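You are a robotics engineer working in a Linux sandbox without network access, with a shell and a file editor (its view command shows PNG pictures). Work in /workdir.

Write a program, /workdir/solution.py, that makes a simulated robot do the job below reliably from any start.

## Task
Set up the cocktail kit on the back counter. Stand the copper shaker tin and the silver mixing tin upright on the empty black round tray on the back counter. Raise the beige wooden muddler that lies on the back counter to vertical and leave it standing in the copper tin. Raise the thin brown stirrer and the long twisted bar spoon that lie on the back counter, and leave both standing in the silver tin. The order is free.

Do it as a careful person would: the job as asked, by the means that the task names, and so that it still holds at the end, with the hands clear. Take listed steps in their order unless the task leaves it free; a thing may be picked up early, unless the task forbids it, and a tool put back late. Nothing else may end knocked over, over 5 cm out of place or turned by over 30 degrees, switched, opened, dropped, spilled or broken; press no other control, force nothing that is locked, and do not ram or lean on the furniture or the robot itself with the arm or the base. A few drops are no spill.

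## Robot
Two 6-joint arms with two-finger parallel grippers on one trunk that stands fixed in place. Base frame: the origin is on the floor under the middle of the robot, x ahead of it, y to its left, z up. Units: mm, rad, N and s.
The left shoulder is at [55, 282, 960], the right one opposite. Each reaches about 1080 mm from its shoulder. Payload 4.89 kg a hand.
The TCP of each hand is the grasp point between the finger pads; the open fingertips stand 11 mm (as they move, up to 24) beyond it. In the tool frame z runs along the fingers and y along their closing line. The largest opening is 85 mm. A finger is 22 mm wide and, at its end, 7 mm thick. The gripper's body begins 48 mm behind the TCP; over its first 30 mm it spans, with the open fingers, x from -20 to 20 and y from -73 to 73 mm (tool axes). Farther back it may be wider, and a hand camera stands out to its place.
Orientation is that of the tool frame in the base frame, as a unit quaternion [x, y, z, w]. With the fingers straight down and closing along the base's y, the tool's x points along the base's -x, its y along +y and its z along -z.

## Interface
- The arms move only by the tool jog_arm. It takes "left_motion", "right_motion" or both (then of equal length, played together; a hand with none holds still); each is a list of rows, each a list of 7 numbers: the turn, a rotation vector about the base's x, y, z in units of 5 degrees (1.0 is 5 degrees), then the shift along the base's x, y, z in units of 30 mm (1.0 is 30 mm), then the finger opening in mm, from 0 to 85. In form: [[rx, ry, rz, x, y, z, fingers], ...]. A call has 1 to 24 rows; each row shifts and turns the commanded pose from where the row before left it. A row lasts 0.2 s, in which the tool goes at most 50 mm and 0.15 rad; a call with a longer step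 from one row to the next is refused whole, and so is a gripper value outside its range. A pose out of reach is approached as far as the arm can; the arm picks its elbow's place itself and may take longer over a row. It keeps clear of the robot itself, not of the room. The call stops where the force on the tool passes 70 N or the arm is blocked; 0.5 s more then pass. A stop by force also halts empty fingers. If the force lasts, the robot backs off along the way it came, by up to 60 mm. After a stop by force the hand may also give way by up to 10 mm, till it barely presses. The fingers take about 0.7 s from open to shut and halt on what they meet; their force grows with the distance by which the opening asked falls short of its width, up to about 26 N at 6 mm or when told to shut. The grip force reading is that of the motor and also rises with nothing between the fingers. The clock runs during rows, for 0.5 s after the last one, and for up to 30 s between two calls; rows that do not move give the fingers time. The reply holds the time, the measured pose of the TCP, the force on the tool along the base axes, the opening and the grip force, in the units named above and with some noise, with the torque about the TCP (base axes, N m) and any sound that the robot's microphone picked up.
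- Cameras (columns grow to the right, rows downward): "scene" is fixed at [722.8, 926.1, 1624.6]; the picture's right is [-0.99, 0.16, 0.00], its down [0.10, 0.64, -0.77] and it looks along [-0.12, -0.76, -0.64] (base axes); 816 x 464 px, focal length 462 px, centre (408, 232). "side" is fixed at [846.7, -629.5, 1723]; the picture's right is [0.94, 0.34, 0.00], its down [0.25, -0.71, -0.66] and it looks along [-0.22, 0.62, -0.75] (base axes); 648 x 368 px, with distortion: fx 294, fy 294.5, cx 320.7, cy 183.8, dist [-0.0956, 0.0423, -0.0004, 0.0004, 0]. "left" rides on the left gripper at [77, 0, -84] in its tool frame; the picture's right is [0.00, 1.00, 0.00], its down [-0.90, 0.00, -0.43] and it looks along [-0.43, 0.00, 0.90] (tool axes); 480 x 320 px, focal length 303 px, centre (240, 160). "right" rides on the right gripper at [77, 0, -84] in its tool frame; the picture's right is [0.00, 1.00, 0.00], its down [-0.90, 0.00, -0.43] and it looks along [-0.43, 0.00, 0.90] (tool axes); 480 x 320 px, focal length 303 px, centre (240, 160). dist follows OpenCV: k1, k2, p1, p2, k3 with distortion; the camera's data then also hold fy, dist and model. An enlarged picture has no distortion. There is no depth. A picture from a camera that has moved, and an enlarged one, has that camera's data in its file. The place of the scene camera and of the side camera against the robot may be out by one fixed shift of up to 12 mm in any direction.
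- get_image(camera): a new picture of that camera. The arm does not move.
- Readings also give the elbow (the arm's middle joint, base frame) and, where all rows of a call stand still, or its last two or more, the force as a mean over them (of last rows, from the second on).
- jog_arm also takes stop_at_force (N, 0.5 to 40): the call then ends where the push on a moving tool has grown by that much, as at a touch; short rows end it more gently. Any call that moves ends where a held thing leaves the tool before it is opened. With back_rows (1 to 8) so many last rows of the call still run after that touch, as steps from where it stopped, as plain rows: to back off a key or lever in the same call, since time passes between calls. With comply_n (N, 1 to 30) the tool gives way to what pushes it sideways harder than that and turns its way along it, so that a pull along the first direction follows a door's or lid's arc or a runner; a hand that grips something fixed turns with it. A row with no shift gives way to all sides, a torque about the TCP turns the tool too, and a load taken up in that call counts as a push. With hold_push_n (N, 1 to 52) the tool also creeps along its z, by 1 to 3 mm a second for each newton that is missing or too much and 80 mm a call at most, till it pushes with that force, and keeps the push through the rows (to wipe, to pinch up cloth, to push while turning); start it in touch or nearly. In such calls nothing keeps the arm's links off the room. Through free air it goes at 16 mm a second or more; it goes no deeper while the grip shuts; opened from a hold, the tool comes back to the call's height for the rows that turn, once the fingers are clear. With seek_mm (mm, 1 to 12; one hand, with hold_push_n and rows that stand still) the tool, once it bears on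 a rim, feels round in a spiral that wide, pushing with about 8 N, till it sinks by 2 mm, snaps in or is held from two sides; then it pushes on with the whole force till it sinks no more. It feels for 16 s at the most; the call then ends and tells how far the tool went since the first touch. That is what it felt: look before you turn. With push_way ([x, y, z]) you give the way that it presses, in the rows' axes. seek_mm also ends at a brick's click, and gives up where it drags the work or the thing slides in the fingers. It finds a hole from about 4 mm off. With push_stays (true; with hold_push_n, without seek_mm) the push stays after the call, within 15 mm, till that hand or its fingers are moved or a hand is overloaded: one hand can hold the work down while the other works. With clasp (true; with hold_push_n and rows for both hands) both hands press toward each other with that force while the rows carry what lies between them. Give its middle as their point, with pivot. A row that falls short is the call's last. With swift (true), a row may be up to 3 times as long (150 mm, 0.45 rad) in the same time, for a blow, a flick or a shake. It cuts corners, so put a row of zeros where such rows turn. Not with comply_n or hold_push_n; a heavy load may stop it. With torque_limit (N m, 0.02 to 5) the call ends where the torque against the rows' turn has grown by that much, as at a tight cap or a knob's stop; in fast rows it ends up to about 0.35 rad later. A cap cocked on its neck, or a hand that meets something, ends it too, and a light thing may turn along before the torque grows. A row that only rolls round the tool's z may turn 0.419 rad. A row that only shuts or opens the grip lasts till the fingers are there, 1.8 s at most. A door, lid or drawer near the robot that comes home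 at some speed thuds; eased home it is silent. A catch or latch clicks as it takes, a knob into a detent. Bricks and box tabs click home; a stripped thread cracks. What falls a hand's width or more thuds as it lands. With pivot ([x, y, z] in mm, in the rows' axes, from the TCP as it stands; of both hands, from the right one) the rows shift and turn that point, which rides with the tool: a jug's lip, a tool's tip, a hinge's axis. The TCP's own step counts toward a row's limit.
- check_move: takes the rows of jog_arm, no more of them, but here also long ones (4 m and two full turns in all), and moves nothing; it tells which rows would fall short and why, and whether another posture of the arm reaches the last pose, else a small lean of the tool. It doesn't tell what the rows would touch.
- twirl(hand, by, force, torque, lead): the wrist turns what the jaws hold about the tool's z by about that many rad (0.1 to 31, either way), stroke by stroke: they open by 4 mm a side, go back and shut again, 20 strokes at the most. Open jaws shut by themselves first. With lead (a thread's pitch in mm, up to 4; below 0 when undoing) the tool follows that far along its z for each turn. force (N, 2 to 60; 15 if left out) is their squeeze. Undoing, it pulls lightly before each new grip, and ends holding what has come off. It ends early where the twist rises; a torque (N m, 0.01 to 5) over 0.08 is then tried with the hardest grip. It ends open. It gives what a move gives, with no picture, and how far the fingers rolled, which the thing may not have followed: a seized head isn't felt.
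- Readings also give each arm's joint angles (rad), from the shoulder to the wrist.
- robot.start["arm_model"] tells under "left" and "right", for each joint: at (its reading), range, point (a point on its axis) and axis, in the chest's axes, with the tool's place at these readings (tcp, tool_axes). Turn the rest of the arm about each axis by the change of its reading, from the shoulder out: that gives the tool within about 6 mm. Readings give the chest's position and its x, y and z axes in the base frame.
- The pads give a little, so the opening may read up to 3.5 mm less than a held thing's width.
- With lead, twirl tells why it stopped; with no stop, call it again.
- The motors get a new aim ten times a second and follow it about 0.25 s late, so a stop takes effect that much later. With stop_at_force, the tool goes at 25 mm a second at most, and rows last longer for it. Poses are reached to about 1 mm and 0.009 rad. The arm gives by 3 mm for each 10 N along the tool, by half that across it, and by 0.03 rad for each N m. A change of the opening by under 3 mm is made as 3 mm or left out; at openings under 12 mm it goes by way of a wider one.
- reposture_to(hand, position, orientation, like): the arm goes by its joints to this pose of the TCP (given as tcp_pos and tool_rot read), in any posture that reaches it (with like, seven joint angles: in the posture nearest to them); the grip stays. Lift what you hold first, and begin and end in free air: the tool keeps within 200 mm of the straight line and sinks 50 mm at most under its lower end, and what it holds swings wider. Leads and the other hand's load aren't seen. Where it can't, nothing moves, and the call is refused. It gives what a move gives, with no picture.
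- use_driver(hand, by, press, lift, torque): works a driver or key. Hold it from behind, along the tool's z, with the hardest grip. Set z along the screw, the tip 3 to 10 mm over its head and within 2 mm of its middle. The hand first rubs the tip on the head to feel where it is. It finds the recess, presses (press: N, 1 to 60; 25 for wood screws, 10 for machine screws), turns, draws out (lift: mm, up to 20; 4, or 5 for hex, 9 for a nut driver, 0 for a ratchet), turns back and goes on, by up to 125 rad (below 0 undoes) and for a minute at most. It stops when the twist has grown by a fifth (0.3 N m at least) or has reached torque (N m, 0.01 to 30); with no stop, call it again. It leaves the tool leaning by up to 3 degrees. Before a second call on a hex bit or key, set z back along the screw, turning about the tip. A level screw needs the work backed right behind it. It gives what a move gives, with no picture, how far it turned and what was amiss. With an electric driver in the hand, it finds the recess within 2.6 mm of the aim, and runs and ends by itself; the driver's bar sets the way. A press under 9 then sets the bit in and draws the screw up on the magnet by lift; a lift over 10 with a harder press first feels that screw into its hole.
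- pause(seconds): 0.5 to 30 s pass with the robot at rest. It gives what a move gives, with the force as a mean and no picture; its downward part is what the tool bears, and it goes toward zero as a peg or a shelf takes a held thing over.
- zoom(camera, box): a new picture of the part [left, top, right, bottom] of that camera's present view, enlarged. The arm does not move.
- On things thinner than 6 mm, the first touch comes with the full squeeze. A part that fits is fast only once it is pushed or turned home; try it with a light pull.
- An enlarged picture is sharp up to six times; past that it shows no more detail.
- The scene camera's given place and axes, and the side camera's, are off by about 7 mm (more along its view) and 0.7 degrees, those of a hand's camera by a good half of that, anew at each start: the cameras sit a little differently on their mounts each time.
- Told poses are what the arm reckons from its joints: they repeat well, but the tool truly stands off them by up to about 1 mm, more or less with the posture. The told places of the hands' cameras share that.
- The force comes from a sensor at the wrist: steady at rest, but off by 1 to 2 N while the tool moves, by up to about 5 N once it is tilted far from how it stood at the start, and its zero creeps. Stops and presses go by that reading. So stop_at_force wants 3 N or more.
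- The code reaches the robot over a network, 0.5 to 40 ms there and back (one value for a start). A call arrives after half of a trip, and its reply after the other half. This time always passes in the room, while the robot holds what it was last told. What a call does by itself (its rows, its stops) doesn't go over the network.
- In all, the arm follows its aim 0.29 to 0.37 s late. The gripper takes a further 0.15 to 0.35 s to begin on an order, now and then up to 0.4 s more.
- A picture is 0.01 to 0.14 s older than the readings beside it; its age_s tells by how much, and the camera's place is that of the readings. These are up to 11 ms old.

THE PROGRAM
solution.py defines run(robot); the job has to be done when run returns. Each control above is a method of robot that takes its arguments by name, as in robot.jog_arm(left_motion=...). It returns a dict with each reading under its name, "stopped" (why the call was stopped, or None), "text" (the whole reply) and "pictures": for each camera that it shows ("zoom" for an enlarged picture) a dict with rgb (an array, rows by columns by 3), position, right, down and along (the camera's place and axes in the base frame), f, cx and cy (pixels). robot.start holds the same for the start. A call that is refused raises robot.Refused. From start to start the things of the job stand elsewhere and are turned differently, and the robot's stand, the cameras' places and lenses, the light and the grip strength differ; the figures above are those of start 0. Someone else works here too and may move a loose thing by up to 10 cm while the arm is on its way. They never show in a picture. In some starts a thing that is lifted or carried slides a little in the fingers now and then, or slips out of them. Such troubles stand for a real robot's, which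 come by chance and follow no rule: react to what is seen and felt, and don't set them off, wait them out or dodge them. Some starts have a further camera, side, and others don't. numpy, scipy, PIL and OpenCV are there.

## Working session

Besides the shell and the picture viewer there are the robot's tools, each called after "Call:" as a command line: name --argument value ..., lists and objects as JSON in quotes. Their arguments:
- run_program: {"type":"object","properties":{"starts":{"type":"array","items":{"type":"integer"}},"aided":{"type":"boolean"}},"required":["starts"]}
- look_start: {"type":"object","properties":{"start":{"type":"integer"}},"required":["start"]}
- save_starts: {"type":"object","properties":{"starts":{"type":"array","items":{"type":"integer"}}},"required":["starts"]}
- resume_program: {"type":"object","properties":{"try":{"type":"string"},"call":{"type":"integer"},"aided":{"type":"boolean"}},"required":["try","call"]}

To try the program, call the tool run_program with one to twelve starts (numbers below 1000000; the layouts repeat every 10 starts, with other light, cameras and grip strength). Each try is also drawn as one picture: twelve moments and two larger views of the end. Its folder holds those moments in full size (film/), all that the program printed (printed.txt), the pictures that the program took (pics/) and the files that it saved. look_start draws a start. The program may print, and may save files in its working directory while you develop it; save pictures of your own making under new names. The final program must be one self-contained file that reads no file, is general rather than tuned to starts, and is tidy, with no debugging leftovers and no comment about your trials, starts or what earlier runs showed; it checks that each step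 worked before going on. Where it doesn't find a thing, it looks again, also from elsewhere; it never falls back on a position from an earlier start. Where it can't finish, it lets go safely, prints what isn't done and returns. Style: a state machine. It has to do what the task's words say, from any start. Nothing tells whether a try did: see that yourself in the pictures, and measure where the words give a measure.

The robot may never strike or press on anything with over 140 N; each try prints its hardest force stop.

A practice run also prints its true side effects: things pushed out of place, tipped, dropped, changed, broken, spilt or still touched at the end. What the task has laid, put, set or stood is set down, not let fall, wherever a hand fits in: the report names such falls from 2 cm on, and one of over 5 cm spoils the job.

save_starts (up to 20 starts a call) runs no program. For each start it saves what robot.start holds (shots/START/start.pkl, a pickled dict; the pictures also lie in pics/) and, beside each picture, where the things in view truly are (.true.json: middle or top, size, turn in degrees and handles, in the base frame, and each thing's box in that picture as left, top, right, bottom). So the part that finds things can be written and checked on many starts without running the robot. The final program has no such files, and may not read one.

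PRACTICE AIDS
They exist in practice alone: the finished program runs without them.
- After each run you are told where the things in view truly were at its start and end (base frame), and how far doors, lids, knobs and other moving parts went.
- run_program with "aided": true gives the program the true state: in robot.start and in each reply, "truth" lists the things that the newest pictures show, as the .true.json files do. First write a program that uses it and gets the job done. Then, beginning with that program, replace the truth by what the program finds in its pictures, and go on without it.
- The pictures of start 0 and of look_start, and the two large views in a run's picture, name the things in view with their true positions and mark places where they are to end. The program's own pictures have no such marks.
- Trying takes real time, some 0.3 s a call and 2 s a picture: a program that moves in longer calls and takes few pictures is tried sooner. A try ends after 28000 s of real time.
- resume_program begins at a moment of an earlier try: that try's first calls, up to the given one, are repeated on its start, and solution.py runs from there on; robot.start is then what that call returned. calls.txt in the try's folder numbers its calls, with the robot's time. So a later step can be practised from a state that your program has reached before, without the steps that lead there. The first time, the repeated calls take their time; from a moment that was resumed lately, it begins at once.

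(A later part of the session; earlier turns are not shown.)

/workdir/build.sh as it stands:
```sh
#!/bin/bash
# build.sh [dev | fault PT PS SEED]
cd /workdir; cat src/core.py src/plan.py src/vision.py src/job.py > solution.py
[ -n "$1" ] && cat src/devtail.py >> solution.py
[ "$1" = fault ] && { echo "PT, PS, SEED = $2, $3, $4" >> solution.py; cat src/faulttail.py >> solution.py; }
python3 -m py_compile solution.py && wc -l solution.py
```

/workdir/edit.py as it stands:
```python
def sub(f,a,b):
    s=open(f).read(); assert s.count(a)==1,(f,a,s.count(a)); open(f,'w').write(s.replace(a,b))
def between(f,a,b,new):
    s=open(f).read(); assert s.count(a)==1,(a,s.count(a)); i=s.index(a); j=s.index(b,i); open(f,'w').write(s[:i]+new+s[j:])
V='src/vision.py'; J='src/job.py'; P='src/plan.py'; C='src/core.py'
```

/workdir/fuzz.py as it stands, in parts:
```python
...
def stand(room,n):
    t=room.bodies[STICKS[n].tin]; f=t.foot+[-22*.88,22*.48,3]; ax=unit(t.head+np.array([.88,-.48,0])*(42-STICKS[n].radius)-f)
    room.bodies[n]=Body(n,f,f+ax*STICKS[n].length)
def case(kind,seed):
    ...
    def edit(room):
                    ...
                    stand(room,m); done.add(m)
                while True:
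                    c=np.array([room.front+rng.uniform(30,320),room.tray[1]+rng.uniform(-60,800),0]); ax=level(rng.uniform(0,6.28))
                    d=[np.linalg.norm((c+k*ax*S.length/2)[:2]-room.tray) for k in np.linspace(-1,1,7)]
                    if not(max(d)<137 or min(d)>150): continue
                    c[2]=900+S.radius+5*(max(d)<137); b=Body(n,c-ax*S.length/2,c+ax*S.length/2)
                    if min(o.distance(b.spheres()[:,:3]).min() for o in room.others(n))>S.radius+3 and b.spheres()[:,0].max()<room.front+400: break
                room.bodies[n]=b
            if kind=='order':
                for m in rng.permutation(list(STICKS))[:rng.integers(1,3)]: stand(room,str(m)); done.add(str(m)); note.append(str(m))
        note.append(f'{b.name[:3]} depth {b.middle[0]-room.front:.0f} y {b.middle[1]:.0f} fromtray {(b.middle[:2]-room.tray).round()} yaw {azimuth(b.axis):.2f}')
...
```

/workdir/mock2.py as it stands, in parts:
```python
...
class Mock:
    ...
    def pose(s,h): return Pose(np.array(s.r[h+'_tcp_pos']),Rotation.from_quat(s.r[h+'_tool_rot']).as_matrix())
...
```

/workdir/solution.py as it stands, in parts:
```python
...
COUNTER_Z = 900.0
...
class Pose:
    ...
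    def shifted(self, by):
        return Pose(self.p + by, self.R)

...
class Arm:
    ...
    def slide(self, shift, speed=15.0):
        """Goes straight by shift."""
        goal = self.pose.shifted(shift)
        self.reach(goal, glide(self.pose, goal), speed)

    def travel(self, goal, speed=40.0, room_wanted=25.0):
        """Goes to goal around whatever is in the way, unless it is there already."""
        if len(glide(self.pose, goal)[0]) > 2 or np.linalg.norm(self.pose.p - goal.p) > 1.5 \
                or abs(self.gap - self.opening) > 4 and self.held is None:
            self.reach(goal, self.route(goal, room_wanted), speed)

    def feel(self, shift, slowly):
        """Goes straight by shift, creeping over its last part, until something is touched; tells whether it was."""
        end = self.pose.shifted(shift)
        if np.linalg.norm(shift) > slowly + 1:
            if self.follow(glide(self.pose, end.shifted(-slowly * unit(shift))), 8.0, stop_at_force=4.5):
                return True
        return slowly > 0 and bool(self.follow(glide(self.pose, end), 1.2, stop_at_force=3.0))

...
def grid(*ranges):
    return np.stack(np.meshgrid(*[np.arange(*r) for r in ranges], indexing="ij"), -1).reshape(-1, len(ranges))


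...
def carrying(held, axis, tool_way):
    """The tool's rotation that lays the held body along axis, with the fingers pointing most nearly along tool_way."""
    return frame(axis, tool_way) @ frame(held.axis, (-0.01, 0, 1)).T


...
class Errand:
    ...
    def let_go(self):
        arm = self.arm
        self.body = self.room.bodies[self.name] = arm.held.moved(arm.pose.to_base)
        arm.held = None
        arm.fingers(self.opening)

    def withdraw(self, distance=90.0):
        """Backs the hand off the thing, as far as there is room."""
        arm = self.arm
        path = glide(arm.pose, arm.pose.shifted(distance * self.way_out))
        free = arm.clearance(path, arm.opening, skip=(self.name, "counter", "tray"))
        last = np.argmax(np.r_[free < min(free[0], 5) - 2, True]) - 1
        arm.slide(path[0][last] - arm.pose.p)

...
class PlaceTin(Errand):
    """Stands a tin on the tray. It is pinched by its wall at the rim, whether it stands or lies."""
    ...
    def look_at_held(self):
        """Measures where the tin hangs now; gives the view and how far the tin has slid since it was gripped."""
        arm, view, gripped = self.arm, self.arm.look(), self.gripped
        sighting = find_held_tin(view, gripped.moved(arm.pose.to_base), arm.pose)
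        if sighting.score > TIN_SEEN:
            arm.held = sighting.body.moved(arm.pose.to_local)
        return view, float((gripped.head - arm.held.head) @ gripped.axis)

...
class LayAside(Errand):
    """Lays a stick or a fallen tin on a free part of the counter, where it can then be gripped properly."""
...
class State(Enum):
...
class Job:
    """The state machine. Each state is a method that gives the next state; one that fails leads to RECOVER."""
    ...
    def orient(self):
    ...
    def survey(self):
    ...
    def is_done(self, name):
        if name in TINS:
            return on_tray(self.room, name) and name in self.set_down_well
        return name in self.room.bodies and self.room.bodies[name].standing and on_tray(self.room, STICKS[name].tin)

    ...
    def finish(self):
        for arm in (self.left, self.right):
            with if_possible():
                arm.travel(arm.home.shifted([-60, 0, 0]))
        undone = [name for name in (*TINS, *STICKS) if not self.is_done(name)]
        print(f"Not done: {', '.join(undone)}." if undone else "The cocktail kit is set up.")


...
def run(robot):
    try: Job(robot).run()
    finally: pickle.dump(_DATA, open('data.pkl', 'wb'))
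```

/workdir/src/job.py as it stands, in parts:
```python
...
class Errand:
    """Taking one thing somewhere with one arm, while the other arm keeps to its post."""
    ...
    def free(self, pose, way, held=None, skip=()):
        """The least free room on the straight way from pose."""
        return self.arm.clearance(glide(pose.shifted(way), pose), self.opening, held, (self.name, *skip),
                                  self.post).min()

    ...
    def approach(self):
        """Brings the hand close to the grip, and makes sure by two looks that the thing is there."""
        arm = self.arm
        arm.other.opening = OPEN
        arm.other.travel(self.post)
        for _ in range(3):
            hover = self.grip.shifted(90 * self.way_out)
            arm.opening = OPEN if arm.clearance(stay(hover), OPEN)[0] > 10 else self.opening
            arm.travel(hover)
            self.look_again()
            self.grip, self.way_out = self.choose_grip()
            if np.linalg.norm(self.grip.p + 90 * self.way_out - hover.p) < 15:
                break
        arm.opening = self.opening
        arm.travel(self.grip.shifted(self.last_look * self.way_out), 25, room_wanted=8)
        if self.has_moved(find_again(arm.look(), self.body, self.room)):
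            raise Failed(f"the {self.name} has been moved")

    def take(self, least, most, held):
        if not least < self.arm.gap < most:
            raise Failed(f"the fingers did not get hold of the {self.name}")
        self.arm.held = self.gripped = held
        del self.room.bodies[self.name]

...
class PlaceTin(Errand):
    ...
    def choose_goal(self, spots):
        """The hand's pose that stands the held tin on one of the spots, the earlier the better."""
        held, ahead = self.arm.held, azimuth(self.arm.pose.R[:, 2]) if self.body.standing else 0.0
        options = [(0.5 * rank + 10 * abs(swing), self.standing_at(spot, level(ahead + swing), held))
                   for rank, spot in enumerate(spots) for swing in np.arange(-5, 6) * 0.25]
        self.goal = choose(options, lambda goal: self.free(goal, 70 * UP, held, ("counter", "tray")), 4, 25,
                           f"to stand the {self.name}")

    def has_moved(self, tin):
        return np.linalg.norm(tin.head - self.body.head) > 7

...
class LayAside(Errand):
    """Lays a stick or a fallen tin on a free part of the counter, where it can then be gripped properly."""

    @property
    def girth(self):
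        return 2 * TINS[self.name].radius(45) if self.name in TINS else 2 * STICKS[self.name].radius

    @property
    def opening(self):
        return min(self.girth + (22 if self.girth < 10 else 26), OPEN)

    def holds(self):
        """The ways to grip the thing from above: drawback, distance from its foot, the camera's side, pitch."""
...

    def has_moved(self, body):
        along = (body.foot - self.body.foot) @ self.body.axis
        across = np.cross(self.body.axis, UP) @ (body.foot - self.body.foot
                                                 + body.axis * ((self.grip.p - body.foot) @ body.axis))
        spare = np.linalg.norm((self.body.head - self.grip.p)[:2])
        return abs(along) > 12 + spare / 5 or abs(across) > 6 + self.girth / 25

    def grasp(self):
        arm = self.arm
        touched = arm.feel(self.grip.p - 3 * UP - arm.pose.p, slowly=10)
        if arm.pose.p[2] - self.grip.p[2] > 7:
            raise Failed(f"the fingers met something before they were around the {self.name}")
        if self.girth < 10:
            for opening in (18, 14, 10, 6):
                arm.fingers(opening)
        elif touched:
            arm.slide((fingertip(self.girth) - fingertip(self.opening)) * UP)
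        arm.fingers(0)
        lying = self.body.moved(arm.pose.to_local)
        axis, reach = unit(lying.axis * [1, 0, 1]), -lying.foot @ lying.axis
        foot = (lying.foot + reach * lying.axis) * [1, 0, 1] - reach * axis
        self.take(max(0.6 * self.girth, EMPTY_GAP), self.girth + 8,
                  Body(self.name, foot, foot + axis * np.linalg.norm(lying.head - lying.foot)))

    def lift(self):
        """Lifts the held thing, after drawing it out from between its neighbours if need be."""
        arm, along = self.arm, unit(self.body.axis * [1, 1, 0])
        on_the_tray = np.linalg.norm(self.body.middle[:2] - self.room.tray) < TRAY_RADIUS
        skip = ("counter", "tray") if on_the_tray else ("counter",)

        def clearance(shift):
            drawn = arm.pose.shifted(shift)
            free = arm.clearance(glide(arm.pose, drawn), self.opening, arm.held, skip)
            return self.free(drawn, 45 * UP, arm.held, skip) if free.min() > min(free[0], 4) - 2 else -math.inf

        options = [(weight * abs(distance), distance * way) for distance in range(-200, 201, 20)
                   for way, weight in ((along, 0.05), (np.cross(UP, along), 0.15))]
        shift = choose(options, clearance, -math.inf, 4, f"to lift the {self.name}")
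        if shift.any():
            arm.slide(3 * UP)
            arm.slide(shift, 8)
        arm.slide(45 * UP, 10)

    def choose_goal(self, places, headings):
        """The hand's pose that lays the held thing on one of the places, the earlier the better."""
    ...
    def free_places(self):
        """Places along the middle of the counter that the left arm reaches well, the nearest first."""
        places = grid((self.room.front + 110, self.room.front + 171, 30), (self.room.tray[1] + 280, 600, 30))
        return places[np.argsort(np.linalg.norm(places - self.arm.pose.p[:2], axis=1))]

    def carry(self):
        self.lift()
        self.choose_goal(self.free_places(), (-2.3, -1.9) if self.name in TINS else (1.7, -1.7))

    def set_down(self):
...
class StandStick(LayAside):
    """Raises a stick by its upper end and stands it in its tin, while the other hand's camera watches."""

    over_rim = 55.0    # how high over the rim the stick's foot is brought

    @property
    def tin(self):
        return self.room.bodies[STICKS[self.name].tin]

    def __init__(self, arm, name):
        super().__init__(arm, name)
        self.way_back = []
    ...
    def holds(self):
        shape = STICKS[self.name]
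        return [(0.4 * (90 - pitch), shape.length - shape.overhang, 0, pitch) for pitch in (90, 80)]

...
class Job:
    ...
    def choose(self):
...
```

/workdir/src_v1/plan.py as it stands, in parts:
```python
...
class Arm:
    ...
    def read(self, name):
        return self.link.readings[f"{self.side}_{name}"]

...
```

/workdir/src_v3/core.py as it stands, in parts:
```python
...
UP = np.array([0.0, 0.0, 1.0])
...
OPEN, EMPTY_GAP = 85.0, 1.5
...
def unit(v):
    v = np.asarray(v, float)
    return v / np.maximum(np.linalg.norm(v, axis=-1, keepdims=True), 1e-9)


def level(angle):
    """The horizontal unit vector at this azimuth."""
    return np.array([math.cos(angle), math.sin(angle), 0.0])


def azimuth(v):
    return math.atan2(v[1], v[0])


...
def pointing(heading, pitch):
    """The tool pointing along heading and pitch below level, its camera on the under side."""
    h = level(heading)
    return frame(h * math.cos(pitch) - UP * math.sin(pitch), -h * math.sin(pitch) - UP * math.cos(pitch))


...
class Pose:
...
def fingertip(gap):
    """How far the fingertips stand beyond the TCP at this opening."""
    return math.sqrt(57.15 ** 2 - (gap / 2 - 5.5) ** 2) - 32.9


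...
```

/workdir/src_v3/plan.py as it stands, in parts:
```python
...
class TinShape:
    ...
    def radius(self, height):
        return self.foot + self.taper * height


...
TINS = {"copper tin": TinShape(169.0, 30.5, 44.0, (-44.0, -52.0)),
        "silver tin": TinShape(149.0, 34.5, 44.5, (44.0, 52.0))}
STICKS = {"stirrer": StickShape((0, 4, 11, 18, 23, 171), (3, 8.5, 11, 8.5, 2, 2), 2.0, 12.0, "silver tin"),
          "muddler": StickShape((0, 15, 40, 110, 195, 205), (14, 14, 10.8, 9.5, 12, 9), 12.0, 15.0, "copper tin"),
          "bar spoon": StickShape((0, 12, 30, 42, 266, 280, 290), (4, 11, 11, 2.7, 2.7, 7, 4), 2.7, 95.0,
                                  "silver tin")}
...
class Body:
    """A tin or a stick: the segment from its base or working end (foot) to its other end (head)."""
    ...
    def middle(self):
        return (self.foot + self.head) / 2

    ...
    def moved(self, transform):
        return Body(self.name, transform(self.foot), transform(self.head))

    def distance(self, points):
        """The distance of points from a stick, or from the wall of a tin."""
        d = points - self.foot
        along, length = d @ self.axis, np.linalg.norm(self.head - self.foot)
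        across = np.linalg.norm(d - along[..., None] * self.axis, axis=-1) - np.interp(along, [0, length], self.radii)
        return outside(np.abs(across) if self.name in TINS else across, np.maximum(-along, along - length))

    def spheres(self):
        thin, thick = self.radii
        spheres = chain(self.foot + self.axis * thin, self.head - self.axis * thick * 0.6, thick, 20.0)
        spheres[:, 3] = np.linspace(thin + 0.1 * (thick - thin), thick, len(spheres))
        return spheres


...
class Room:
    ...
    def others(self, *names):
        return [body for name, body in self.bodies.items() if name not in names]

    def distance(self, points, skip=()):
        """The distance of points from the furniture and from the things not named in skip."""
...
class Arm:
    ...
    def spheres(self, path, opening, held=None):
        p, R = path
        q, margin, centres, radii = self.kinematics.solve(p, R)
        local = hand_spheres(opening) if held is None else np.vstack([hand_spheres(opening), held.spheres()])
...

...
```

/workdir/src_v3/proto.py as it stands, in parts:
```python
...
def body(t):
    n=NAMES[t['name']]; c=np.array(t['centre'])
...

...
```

```bash
cd /workdir && python3 - <<'E'
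from edit import *
sub('fuzz.py',"            if kind=='order':","""            if kind=='movedstick':
                n=list(STICKS)[rng.integers(3)]; o=room.bodies[n]
                for m in STICKS:
                    if m==n: break
                    stand(room,m); done.add(m)
                while True:
                    sh=level(rng.uniform(0,6.28))*rng.uniform(50,100); b=o.moved(lambda p:p+sh); s=b.spheres()
                    if min(q.distance(s[:,:3]).min() for q in room.others(n))>STICKS[n].radius+3 and s[:,0].max()<room.front+328 and s[:,0].min()>room.front: break
                room.bodies[n]=b
            if kind=='order':""")
sub(J,'''        self.lift()
        self.choose_goal(self.free_places(), (-2.3''','''        self.lift()
        elsewhere = [place for place in self.free_places() if np.linalg.norm(place - self.body.middle[:2]) > 70]
        self.choose_goal(elsewhere, (-2.3''')
E
(timeout 570 python3 fuzz.py movedstick 0 90 > v/fz1.txt 2>&1 &) ; timeout 570 python3 fuzz.py movedstick 90 180 > v/fz2.txt 2>&1; sleep 5; cat v/fz1.txt v/fz2.txt | cut -c1-250
```

```text
12 sti depth 305 y 292 fromtray [162. 489.] yaw -1.73 |  1 Not done: stirrer. worst 4 mud@-0 bar@-0
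25 sti depth 289 y 302 fromtray [124. 522.] yaw -1.68 |  1 Not done: stirrer. worst 3 mud@3 bar@-0
65 sti depth 283 y 317 fromtray [118. 537.] yaw -1.68 |  1 Not done: stirrer. worst 3 mud@3 bar@-0
movedstick failed 3 of 90
91 sti depth 298 y 271 fromtray [162. 622.] yaw -1.68 |  1 Not done: stirrer. worst 4 mud@-0 bar@-0
112 sti depth 299 y 237 fromtray [156. 434.] yaw -1.73 |  1 Not done: stirrer. worst 4 mud@-0 bar@-0
127 sti depth 270 y 277 fromtray [105. 547.] yaw 1.54 |  1 Not done: stirrer. worst 4 mud@0 bar@-0
142 sti depth 313 y 363 fromtray [170. 560.] yaw -1.73 |  1 Not done: stirrer. worst 4 mud@-0 bar@-0
157 sti depth 299 y 161 fromtray [134. 431.] yaw 1.54 |  1 Not done: stirrer. worst 4 mud@0 bar@-0
movedstick failed 5 of 90
```

```bash
cd /workdir && python3 - <<'E'
from edit import *
between(J,'''    @property
    def girth(self):''','''    def has_moved(self, body):''','''    play = 34.0    # how much wider than the thing the fingers are opened

    @property
    def girth(self):
        return 2 * TINS[self.name].radius(45) if self.name in TINS else 2 * STICKS[self.name].radius

    @property
    def opening(self):
        return min(self.girth + self.play, OPEN)

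    def holds(self):
        """The ways to grip the thing from above: drawback, distance from its foot, the hand's turn, and its pitch."""
        length, tin = np.linalg.norm(self.body.head - self.body.foot), self.name in TINS
        return [(0.05 * abs(station - 0.45 * length) + 0.2 * (90 - pitch) + 25 * abs(askew), station, way + askew, pitch)
                for station in ([45] if tin else np.arange(length - 12, 40, -20))
                for way in (0, math.pi) for askew in ([0] if tin else (0, 0.35, -0.35, 0.7, -0.7))
                for pitch in (90, 80, 65)]

    def choose_grip(self):
        def options():
            for drawback, station, yaw, pitch in self.holds():
                point = self.body.foot + station * self.body.axis
                point[2] += 11 * math.cos(math.radians(pitch)) - (self.girth / 2 if self.name in STICKS else 18)
                R = pointing(azimuth(self.body.axis) + yaw, math.radians(pitch))
                yield drawback, Pose(point - R[:, 2] * fingertip(self.opening), R)

        def clearance(grip):
            skip, aligned = ("counter", "tray"), self.in_fingers(grip).moved(grip.to_base)
            before, after = (self.room.distance(body.spheres()[:, :3], (self.name, *skip)).min()
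                             for body in (self.body, aligned))
            return self.free(grip, 90 * UP, skip=skip) if after > min(before, self.girth) - 3 else 0

        return choose(options(), clearance, 5, 15, f"to grip the {self.name}"), UP

    def in_fingers(self, hand):
        """Where the thing is in the tool frame once the fingers, shut at this pose, have turned it in line."""
        lying = self.body.moved(hand.to_local)
        axis, reach = unit(lying.axis * [1, 0, 1]), -lying.foot[0] / lying.axis[0]
        foot = (lying.foot + reach * lying.axis) * [1, 0, 1] - reach * axis
        return Body(self.name, foot, foot + axis * np.linalg.norm(lying.head - lying.foot))

''')
between(J,'''        lying = self.body.moved(arm.pose.to_local)
        axis, reach = unit''','''    def lift(self):''','''        self.take(max(0.6 * self.girth, EMPTY_GAP), self.girth + 8, self.in_fingers(arm.pose))

''')
sub(J,'''        return [(0.4 * (90 - pitch), shape.length - shape.overhang, 0, pitch) for pitch in (90, 80)]''',
'''        return [(0.4 * (90 - pitch) + 25 * abs(askew), shape.length - shape.overhang, askew, pitch)
                for pitch in (90, 80) for askew in (0, 0.12, -0.12)]''')
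sub(J,'''    over_rim = 55.0    # how high''','''    play = 23.0
    over_rim = 55.0    # how high''')
E
grep -n "def lift" -A22 src/job.py
```

```text
264:    def lift(self):
265-        """Lifts the held thing, after drawing it out from between its neighbours if need be."""
266-        arm, along = self.arm, unit(self.body.axis * [1, 1, 0])
267-        on_the_tray = np.linalg.norm(self.body.middle[:2] - self.room.tray) < TRAY_RADIUS
268-        skip = ("counter", "tray") if on_the_tray else ("counter",)
269-
270-        def clearance(shift):
271-            drawn = arm.pose.shifted(shift)
272-            free = arm.clearance(glide(arm.pose, drawn), self.opening, arm.held, skip)
273-            return self.free(drawn, 45 * UP, arm.held, skip) if free.min() > min(free[0], 4) - 2 else -math.inf
274-
275-        options = [(weight * abs(distance), distance * way) for distance in range(-200, 201, 20)
276-                   for way, weight in ((along, 0.05), (np.cross(UP, along), 0.15))]
277-        shift = choose(options, clearance, -math.inf, 4, f"to lift the {self.name}")
278-        if shift.any():
279-            arm.slide(3 * UP)
280-            arm.slide(shift, 8)
281-        arm.slide(45 * UP, 10)
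282-
283-    def choose_goal(self, places, headings):
284-        """The hand's pose that lays the held thing on one of the places, the earlier the better."""
285-        held, options = self.arm.held, []
286-        slope = TINS[self.name].taper if self.name in TINS else 0.0
```

```bash
cd /workdir && python3 - <<'E'
from edit import *
sub(J,"-lying.foot[0] / lying.axis[0]","-lying.foot @ lying.axis")
sub(J,"        arm, along = self.arm, unit(self.body.axis * [1, 1, 0])\n","        arm = self.arm\n        along = unit(arm.pose.R @ arm.held.axis * [1, 1, 0])\n")
E
cat > t24.py <<'E'
from fuzz import *
og=Errand.take
def take(s,a,b,h):
    if type(s) is LayAside: NOTE.append('%s askew %.2f pitch %.0f st %.0f'%(s.arm.side,np.arcsin(s.grip.R[:,1]@s.body.axis),np.degrees(np.arcsin(-s.grip.R[2,2])),(s.grip.p-s.body.foot)@s.body.axis))
    og(s,a,b,h)
Errand.take=take
for a in sys.argv[1:]:
    kind,seed=a.split(':'); NOTE=[]; t=time.time(); L,note,m=case(kind,int(seed)); print(a,*note,L,NOTE,'worst %.0f'%m.worst,'%.0fs'%(time.time()-t),flush=True)
E
(python3 t24.py movedstick:{12,25,65,91,112,127,142,157} > v/fz1.txt 2>&1 &); timeout 500 python3 t24.py stick:{7,8,13,22,28} fallen:{35,42}; sleep 20; cat v/fz1.txt
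```

```text
stick:7 mud depth 290 y 337 fromtray [125. 607.] yaw 1.41 ['The cocktail kit is set up.'] ['left askew 0.70 pitch 65 st 59'] worst 4 4s
stick:8 sti depth 316 y -56 fromtray [151. 214.] yaw -1.33 ['Not done: stirrer.'] [] worst 4 4s
stick:13 bar depth 278 y 367 fromtray [113. 637.] yaw 1.64 ['The cocktail kit is set up.'] ['left askew 0.35 pitch 65 st 127'] worst 6 2s
stick:22 mud depth 88 y -181 fromtray [-55.  16.] yaw -2.18 ['Not done: muddler.'] [] worst 31 2s
stick:28 bar depth 306 y 128 fromtray [141. 398.] yaw -1.35 ['Not done: bar spoon.'] [] worst 99 1s
fallen:35 cop depth 105 y 319 fromtray [-60. 539.] yaw -0.25 ['CARRY: there is no room to lay the copper tin down', 'CARRY: there is no room to lay the copper tin down', 'CARRY: there is no room to lay the copper tin down', 'CARRY: there is no room to lay the copper tin down', 'CARRY: there is no room to lay the copper tin down', 'CARRY: there is no room to lay the copper tin down', 'CARRY: there is no room to lay the copper tin down', 'Not done: copper tin, muddler.'] ['left askew 0.00 pitch 90 st 44', 'left askew 0.00 pitch 90 st 44', 'left askew 0.00 pitch 90 st 44', 'left askew 0.00 pitch 90 st 44', 'left askew 0.00 pitch 90 st 44', 'left askew 0.00 pitch 90 st 44', 'left askew 0.00 pitch 90 st 44', 'left askew 0.00 pitch 90 st 44'] worst 3 23s
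fallen:42 cop depth 179 y -217 fromtray [ 36. -20.] yaw -1.09 ['The cocktail kit is set up.'] ['left askew -0.00 pitch 80 st 43', 'left askew -0.00 pitch 90 st 44'] worst 3 12s
movedstick:12 sti depth 305 y 292 fromtray [162. 489.] yaw -1.73 ['Not done: stirrer.'] [] worst 4 4s
movedstick:25 sti depth 289 y 302 fromtray [124. 522.] yaw -1.68 ['The cocktail kit is set up.'] ['left askew -0.70 pitch 65 st 152'] worst 4 4s
movedstick:65 sti depth 283 y 317 fromtray [118. 537.] yaw -1.68 ['The cocktail kit is set up.'] ['left askew -0.35 pitch 65 st 128'] worst 4 6s
movedstick:91 sti depth 298 y 271 fromtray [162. 622.] yaw -1.68 ['The cocktail kit is set up.'] ['left askew -0.70 pitch 65 st 152'] worst 4 6s
movedstick:112 sti depth 299 y 237 fromtray [156. 434.] yaw -1.73 ['The cocktail kit is set up.'] ['left askew -0.70 pitch 65 st 152'] worst 4 5s
movedstick:127 sti depth 270 y 277 fromtray [105. 547.] yaw 1.54 ['The cocktail kit is set up.'] ['left askew 0.35 pitch 65 st 70'] worst 4 4s
movedstick:142 sti depth 313 y 363 fromtray [170. 560.] yaw -1.73 ['Not done: stirrer.'] [] worst 4 3s
movedstick:157 sti depth 299 y 161 fromtray [134. 431.] yaw 1.54 ['The cocktail kit is set up.'] ['left askew 0.70 pitch 65 st 132'] worst 4 4s
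```

```bash
cd /workdir && cat > src/testtail.py <<'E'

# ---- SKILL TEST (practice only)
def _errand(j, e):
    j.errand = e; state = State.APPROACH
    while state not in (State.CHOOSE, State.SURVEY):
        try: state = getattr(j, state.name.lower())()
        except Failed as f:
            print('   ', state.name, f); state = State.RECOVER
    return state is State.CHOOSE
def run(robot):
    rng = np.random.default_rng(int(robot.start['pictures']['left']['rgb'].sum()))
    j = Job(robot); j.orient(); j.survey()
    try:
        res = []
        for name in ('stirrer', 'bar spoon', 'muddler', 'stirrer', 'stirrer'):
            size = rng.choice([0.35, 0.7])
            class Askew(LayAside):
                def holds(self):
                    return [(d - 0.06 * abs(s - 100), s, y, p) for d, s, y, p in LayAside.holds(self) if p == 65 and abs(abs(math.sin(y)) - math.sin(size)) < 0.01]
            try: ok = _errand(j, Askew(j.left, name))
            except (Failed, KeyError): ok = None
            res.append(f'{name[:3]}{size}:{ok}')
            if not ok: j.survey()
        print(*res)
        name = 'copper tin' if rng.random() < 0.5 else 'silver tin'
        if name == 'silver tin': _errand(j, PlaceTin(j.right, 'copper tin'))
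        class Tip(PlaceTin):
            def carry(self):
                arm = self.arm; arm.slide(30 * UP, 10); self.way_out = UP; self.look_at_held(); held = arm.held; S = TINS[self.name]; opts = []
                for d, y, h, r in grid((90, 211, 40), (-80, 401, 40), (-3.4, -1.2, 0.35), (-1, 2)):
                    ax = unit(level(h) + S.taper * UP); R = carrying(held, ax, -UP + r * np.cross(ax, UP))
                    foot = np.array([self.room.front + d, y, COUNTER_Z + S.foot]) - level(h) * S.height / 2
                    opts.append((rng.random(), Pose(foot - R @ held.foot, R)))
                self.goal = choose(opts, lambda g: min(self.free(g, 60 * UP, held, ('counter',)), 3 * self.free(g, 0 * UP)), 12, 15, 'tip')
                arm.travel(self.goal.shifted(50 * UP), 20, room_wanted=15)
            def set_down(self):
                self.arm.feel(self.goal.p - 15 * UP - self.arm.pose.p, slowly=35); self.way_out = unit(self.arm.pose.R @ self.arm.held.axis + 0.1 * UP); self.let_go()
            def check(self): self.withdraw()
        try: print('tip', name, _errand(j, Tip(j.right, name)))
        except Failed as f: print('tip', f)
        j.set_down_well.discard(name); j.survey()
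        for arm in (j.left, j.right):
            if name in j.room.bodies and not j.room.bodies[name].standing:
                try: print('layaside', arm.side, _errand(j, LayAside(arm, name))); break
                except Failed as f: print('layaside', f)
        j.survey()
        for _ in range(4):
            if j.is_done(name) or j.choose() is not State.APPROACH: break
            e = j.errand; ok = _errand(j, e); print(type(e).__name__, e.name, e.arm.side, ok)
            if not ok: j.survey()
        j.finish()
    finally: pickle.dump(_DATA, open('data.pkl', 'wb'))
E
cat >> build.sh <<'E'
[ "$1" = test ] && cat src/testtail.py >> solution.py; true
E
./build.sh test && cat > t25.py <<'E'
from mock2 import *
_DATA=[]; import pickle
exec(open('src/testtail.py').read().replace("j = Job(robot);","W.job = j = Job(robot);").replace("open('data.pkl', 'wb')","open('/tmp/x.pkl','wb')"))
for k in (0,3,6): m=Mock(k); run(m); print(m.worst,m.events)
E
timeout 500 python3 t25.py
```

```text
1660 solution.py
sti0.35:True bar0.7:True mud0.35:True sti0.35:True sti0.7:True
tip copper tin True
layaside left True
LayAside copper tin left True
PlaceTin copper tin right True
Not done: silver tin, stirrer, muddler, bar spoon.
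5.233316817259162 ['sti@0', 'bar@-0', 'mud@-0', 'sti@0', 'sti@0', 'cop@-0', 'cop@0', 'cop@0', 'cop@-0']
sti0.7:True bar0.35:True mud0.35:True sti0.7:True sti0.7:True
tip silver tin True
layaside left True
PlaceTin silver tin right True
Not done: stirrer, muddler, bar spoon.
21.027602284555016 ['sti@0', 'bar@-0', 'mud@-0', 'sti@0', 'sti@0', 'cop@0', 'sil@0', 'sil@0', 'sil@-0']
sti0.7:True bar0.35:True mud0.35:True sti0.35:True sti0.35:True
tip copper tin True
layaside left True
LayAside copper tin left True
PlaceTin copper tin right True
Not done: silver tin, stirrer, muddler, bar spoon.
11.160299131951376 ['sti@0', 'bar@-0', 'mud@-0', 'sti@0', 'sti@0', 'cop@-0', 'cop@0', 'cop@0', 'cop@0']
```

Call:
run_program --starts '[20,21,23,24,25,26,29,30]' --aided true

```text
start 20: the program ran to its end; ended at 390 s after 185 calls; force stops 0; side effects: none; picture: runs/013_start20/film.png
truly, at the start (base frame, mm): copper shaker tin middle [686.0, 96.0, 985.0], turned -62.0 degrees; medium round tray middle [724.0, -199.0, 913.0], turned 91.0 degrees; mixing tin middle [831.0, 54.0, 975.0], turned -70.0 degrees; muddler middle [704.0, 299.0, 914.0], turned 74.0 degrees; drink stirrer middle [853.0, 281.0, 902.0], turned 70.0 degrees; bar spoon middle [624.0, 421.0, 904.0], turned -96.0 degrees
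truly, at the end (base frame, mm): copper shaker tin middle [677.0, -248.0, 990.0], turned -64.0 degrees; medium round tray middle [724.0, -199.0, 913.0], turned 91.0 degrees; mixing tin middle [766.0, -145.0, 980.0], turned -56.0 degrees; muddler middle [773.0, 466.0, 912.0], turned -82.0 degrees; drink stirrer middle [846.0, 282.0, 902.0], turned 79.0 degrees; bar spoon middle [678.0, 426.0, 904.0], turned -73.0 degrees; water glass middle [766.0, -534.0, 1053.0], turned -129.0 degrees; water glass middle [707.0, -584.0, 1053.0], turned -93.0 degrees
    CARRY the stirrer slipped out of the fingers
    CARRY the bar spoon slipped out of the fingers
Left out: the left arm did not get to [ 642.  545. 1020.]: stopped in row 4 (left hand): the held thing left the tool; the commanded pose is now the measured one
    CARRY the stirrer slipped out of the fingers
sti0.7:False bar0.7:False mud0.35:True sti0.35:None sti0.7:False
tip silver tin True
    APPROACH the silver tin is not seen where it should be
layaside left False
PlaceTin silver tin right True
Not done: stirrer, muddler, bar spoon.

start 21: the program ran to its end; ended at 335 s after 161 calls; force stops 0; side effects: none; picture: runs/013_start21/film.png
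truly, at the start (base frame, mm): copper shaker tin middle [567.0, 70.0, 985.0], turned -124.0 degrees; medium round tray middle [636.0, -351.0, 913.0], turned 3.0 degrees; mixing tin middle [704.0, 16.0, 975.0], turned 77.0 degrees; muddler middle [581.0, 267.0, 914.0], turned -94.0 degrees; drink stirrer middle [721.0, 320.0, 902.0], turned 84.0 degrees; bar spoon middle [660.0, 250.0, 904.0], turned -90.0 degrees
truly, at the end (base frame, mm): copper shaker tin middle [588.0, -401.0, 990.0], turned -130.0 degrees; medium round tray middle [636.0, -351.0, 913.0], turned 3.0 degrees; mixing tin middle [704.0, 16.0, 975.0], turned 77.0 degrees; muddler middle [608.0, 535.0, 914.0], turned 83.0 degrees; drink stirrer middle [608.0, 320.0, 902.0], turned -83.0 degrees; bar spoon middle [668.0, 251.0, 904.0], turned -88.0 degrees
    GRASP the fingers did not get hold of the stirrer
Left out: the left arm did not get to [ 716.  356. 1021.]: stopped in row 3 (left hand): the held thing left the tool; the commanded pose is now the measured one
    CARRY the bar spoon slipped out of the fingers
    CARRY the stirrer slipped out of the fingers
sti0.7:False bar0.7:False mud0.7:True sti0.7:False sti0.35:True
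tip copper tin True
layaside there is no room to grip the copper tin
layaside there is no room to grip the copper tin
PlaceTin copper tin right True
Not done: silver tin, stirrer, muddler, bar spoon.

start 23: the program ran to its end; ended at 364 s after 171 calls; force stops 0; side effects: none; picture: runs/013_start23/film.png
truly, at the start (base frame, mm): copper shaker tin middle [598.0, 28.0, 985.0], turned -42.0 degrees; medium round tray middle [665.0, -270.0, 913.0], turned -90.0 degrees; mixing tin middle [762.0, 122.0, 975.0], turned 7.0 degrees; muddler middle [537.0, 236.0, 914.0], turned 106.0 degrees; drink stirrer middle [745.0, 360.0, 902.0], turned 116.0 degrees; bar spoon middle [643.0, 398.0, 904.0], turned -90.0 degrees
truly, at the end (base frame, mm): copper shaker tin middle [618.0, -320.0, 990.0], turned -7.0 degrees; medium round tray middle [665.0, -270.0, 913.0], turned -90.0 degrees; mixing tin middle [762.0, 122.0, 975.0], turned 7.0 degrees; muddler middle [672.0, 193.0, 914.0], turned 83.0 degrees; drink stirrer middle [724.0, 352.0, 902.0], turned 113.0 degrees; bar spoon middle [626.0, 400.0, 904.0], turned -97.0 degrees; water glass middle [666.0, -584.0, 1053.0], turned -129.0 degrees
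    GRASP the fingers did not get hold of the stirrer
Left out: the left arm did not get to [ 728.  374. 1021.]: stopped in row 4 (left hand): the held thing left the tool; the commanded pose is now the measured one
    CARRY the bar spoon slipped out of the fingers
    CARRY the stirrer slipped out of the fingers
    CARRY the stirrer slipped out of the fingers
sti0.7:False bar0.35:False mud0.7:True sti0.7:False sti0.7:False
tip copper tin True
    APPROACH the copper tin is not seen where it should be
layaside left False
PlaceTin copper tin right True
Not done: silver tin, stirrer, muddler, bar spoon.

start 24: the program ran to its end; ended at 344 s after 167 calls; force stops 0; side effects: none; picture: runs/013_start24/film.png
truly, at the start (base frame, mm): copper shaker tin middle [626.0, 28.0, 985.0], turned -64.0 degrees; medium round tray middle [680.0, -273.0, 913.0], turned -3.0 degrees; mixing tin middle [772.0, 9.0, 975.0], turned -135.0 degrees; muddler middle [585.0, 434.0, 914.0], turned 108.0 degrees; drink stirrer middle [784.0, 352.0, 902.0], turned 64.0 degrees; bar spoon middle [690.0, 209.0, 904.0], turned 9.0 degrees
truly, at the end (base frame, mm): copper shaker tin middle [632.0, -326.0, 990.0], turned -40.0 degrees; medium round tray middle [680.0, -273.0, 913.0], turned -3.0 degrees; mixing tin middle [772.0, 9.0, 975.0], turned -135.0 degrees; muddler middle [661.0, 577.0, 914.0], turned 82.0 degrees; drink stirrer middle [759.0, 408.0, 902.0], turned -58.0 degrees; bar spoon middle [664.0, 267.0, 904.0], turned 80.0 degrees; water glass middle [716.0, -584.0, 1053.0], turned -129.0 degrees
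    GRASP the fingers did not get hold of the stirrer
Left out: the left arm did not get to [ 719.  458. 1020.]: stopped in row 3 (left hand): the held thing left the tool; the commanded pose is now the measured one
    GRASP the fingers did not get hold of the stirrer
Left out: the left arm did not get to [ 776.  376. 1020.]: stopped in row 4 (left hand): the held thing left the tool; the commanded pose is now the measured one
sti0.35:True bar0.35:True mud0.35:True sti0.7:False sti0.7:False
tip copper tin True
    APPROACH the copper tin is not seen where it should be
layaside left False
PlaceTin copper tin right True
Not done: silver tin, stirrer, muddler, bar spoon.

start 25: the program ran to its end; ended at 336 s after 166 calls; force stops 0; side effects: none; picture: runs/013_start25/film.png
truly, at the start (base frame, mm): copper shaker tin middle [589.0, 55.0, 985.0], turned -156.0 degrees; medium round tray middle [715.0, -220.0, 913.0], turned -90.0 degrees; mixing tin middle [731.0, 114.0, 975.0], turned -37.0 degrees; muddler middle [623.0, 236.0, 913.0], turned -6.0 degrees; drink stirrer middle [778.0, 302.0, 902.0], turned 84.0 degrees; bar spoon middle [685.0, 434.0, 904.0], turned -178.0 degrees
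truly, at the end (base frame, mm): copper shaker tin middle [664.0, -268.0, 990.0], turned -148.0 degrees; medium round tray middle [715.0, -220.0, 913.0], turned -90.0 degrees; mixing tin middle [731.0, 114.0, 975.0], turned -37.0 degrees; muddler middle [686.0, 584.0, 914.0], turned -85.0 degrees; drink stirrer middle [687.0, 272.0, 902.0], turned 83.0 degrees; bar spoon middle [689.0, 408.0, 904.0], turned -169.0 degrees; water glass middle [716.0, -534.0, 1053.0], turned -129.0 degrees; water glass middle [657.0, -583.0, 1053.0], turned -93.0 degrees
    GRASP the fingers did not get hold of the stirrer
Left out: the left arm did not get to [ 773.  337. 1020.]: stopped in row 4 (left hand): the held thing left the tool; the commanded pose is now the measured one
    GRASP the fingers did not get hold of the bar spoon
Left out: the left arm did not get to [ 808.  430. 1020.]: stopped in row 4 (left hand): the held thing left the tool; the commanded pose is now the measured one
    CARRY the stirrer slipped out of the fingers
sti0.7:False bar0.7:False mud0.35:True sti0.7:False sti0.35:True
tip copper tin True
    APPROACH the copper tin is not seen where it should be
layaside left False
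PlaceTin copper tin right True
Not done: silver tin, stirrer, muddler, bar spoon.

start 26: the program ran to its end; ended at 375 s after 176 calls; force stops 0; side effects: none; picture: runs/013_start26/film.png
truly, at the start (base frame, mm): copper shaker tin middle [616.0, -8.0, 985.0], turned 100.0 degrees; medium round tray middle [715.0, -270.0, 913.0], turned -90.0 degrees; mixing tin middle [762.0, -24.0, 975.0], turned -15.0 degrees; muddler middle [603.0, 158.0, 914.0], turned -120.0 degrees; drink stirrer middle [766.0, 161.0, 902.0], turned 154.0 degrees; bar spoon middle [694.0, 460.0, 904.0], turned 80.0 degrees
truly, at the end (base frame, mm): copper shaker tin middle [664.0, -321.0, 990.0], turned 85.0 degrees; medium round tray middle [715.0, -270.0, 913.0], turned -90.0 degrees; mixing tin middle [762.0, -24.0, 975.0], turned -15.0 degrees; muddler middle [715.0, 571.0, 914.0], turned 80.0 degrees; drink stirrer middle [698.0, 153.0, 902.0], turned -71.0 degrees; bar spoon middle [650.0, 459.0, 904.0], turned 98.0 degrees; water glass middle [716.0, -584.0, 1053.0], turned -129.0 degrees
    GRASP the fingers did not get hold of the bar spoon
Left out: the left arm did not get to [ 667.  339. 1020.]: stopped in row 3 (left hand): the held thing left the tool; the commanded pose is now the measured one
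    CARRY the stirrer slipped out of the fingers
    CARRY the stirrer slipped out of the fingers
sti0.35:True bar0.7:False mud0.35:True sti0.7:False sti0.7:False
tip copper tin True
    CARRY there is no room to lay the copper tin down
layaside left False
PlaceTin copper tin right True
Not done: silver tin, stirrer, muddler, bar spoon.

start 29: the program ran to its end; ended at 324 s after 163 calls; force stops 0; side effects: none; picture: runs/013_start29/film.png
truly, at the start (base frame, mm): copper shaker tin middle [615.0, -31.0, 985.0], turned 98.0 degrees; medium round tray middle [665.0, -270.0, 913.0], turned -90.0 degrees; mixing tin middle [747.0, 10.0, 975.0], turned -73.0 degrees; muddler middle [545.0, 355.0, 914.0], turned 69.0 degrees; drink stirrer middle [600.0, 150.0, 902.0], turned -162.0 degrees; bar spoon middle [659.0, 432.0, 904.0], turned -93.0 degrees
truly, at the end (base frame, mm): copper shaker tin middle [618.0, -318.0, 990.0], turned 78.0 degrees; medium round tray middle [666.0, -270.0, 913.0], turned -90.0 degrees; mixing tin middle [747.0, 10.0, 975.0], turned -73.0 degrees; muddler middle [612.0, 397.0, 914.0], turned -83.0 degrees; drink stirrer middle [664.0, 133.0, 902.0], turned 93.0 degrees; bar spoon middle [707.0, 437.0, 904.0], turned -74.0 degrees; water glass middle [666.0, -584.0, 1053.0], turned -129.0 degrees
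    GRASP the fingers did not get hold of the bar spoon
Left out: the left arm did not get to [ 672.  557. 1020.]: stopped in row 3 (left hand): the held thing left the tool; the commanded pose is now the measured one
    GRASP the fingers did not get hold of the stirrer
Left out: the left arm did not get to [ 669.  169. 1020.]: stopped in row 4 (left hand): the held thing left the tool; the commanded pose is now the measured one
    GRASP the fingers did not get hold of the stirrer
Left out: the left arm did not get to [ 662.  168. 1020.]: stopped in row 3 (left hand): the held thing left the tool; the commanded pose is now the measured one
sti0.35:True bar0.7:False mud0.7:True sti0.7:False sti0.7:False
tip copper tin True
    APPROACH the copper tin is not seen where it should be
layaside left False
PlaceTin copper tin right True
Not done: silver tin, stirrer, muddler, bar spoon.

start 30: the program ran to its end; ended at 639 s after 259 calls; force stops 0; side effects: bar spoon on the floor; picture: runs/013_start30/film.png
truly, at the start (base frame, mm): copper shaker tin middle [686.0, 96.0, 985.0], turned -62.0 degrees; medium round tray middle [724.0, -199.0, 913.0], turned 91.0 degrees; mixing tin middle [831.0, 54.0, 975.0], turned -70.0 degrees; muddler middle [704.0, 299.0, 914.0], turned 74.0 degrees; drink stirrer middle [853.0, 281.0, 902.0], turned 70.0 degrees; bar spoon middle [624.0, 421.0, 904.0], turned -96.0 degrees
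truly, at the end (base frame, mm): copper shaker tin middle [678.0, -251.0, 990.0], turned -56.0 degrees; medium round tray middle [724.0, -199.0, 913.0], turned 91.0 degrees; mixing tin middle [757.0, -150.0, 980.0], turned -58.0 degrees; muddler middle [708.0, 381.0, 914.0], turned -83.0 degrees; drink stirrer middle [849.0, 282.0, 902.0], turned 100.0 degrees; bar spoon middle [227.0, 255.0, 29.0], turned 43.0 degrees; water glass middle [766.0, -534.0, 1053.0], turned -129.0 degrees; water glass middle [707.0, -584.0, 1053.0], turned -93.0 degrees
    GRASP the fingers did not get hold of the stirrer
Left out: the left arm did not get to [ 857.  316. 1020.]: stopped in row 4 (left hand): the held thing left the tool; the commanded pose is now the measured one
    CARRY the bar spoon slipped out of the fingers
    CARRY the stirrer slipped out of the fingers
    GRASP the fingers did not get hold of the stirrer
Left out: the left arm did not get to [ 842.  318. 1020.]: stopped in row 4 (left hand): the held thing left the tool; the commanded pose is now the measured one
sti0.7:False bar0.35:False mud0.35:True sti0.7:False sti0.7:False
tip silver tin True
    APPROACH the silver tin is not seen where it should be
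layaside left False
    CARRY the silver tin has slid in the fingers
PlaceTin silver tin right False
PlaceTin silver tin right True
Not done: stirrer, muddler, bar spoon.
```

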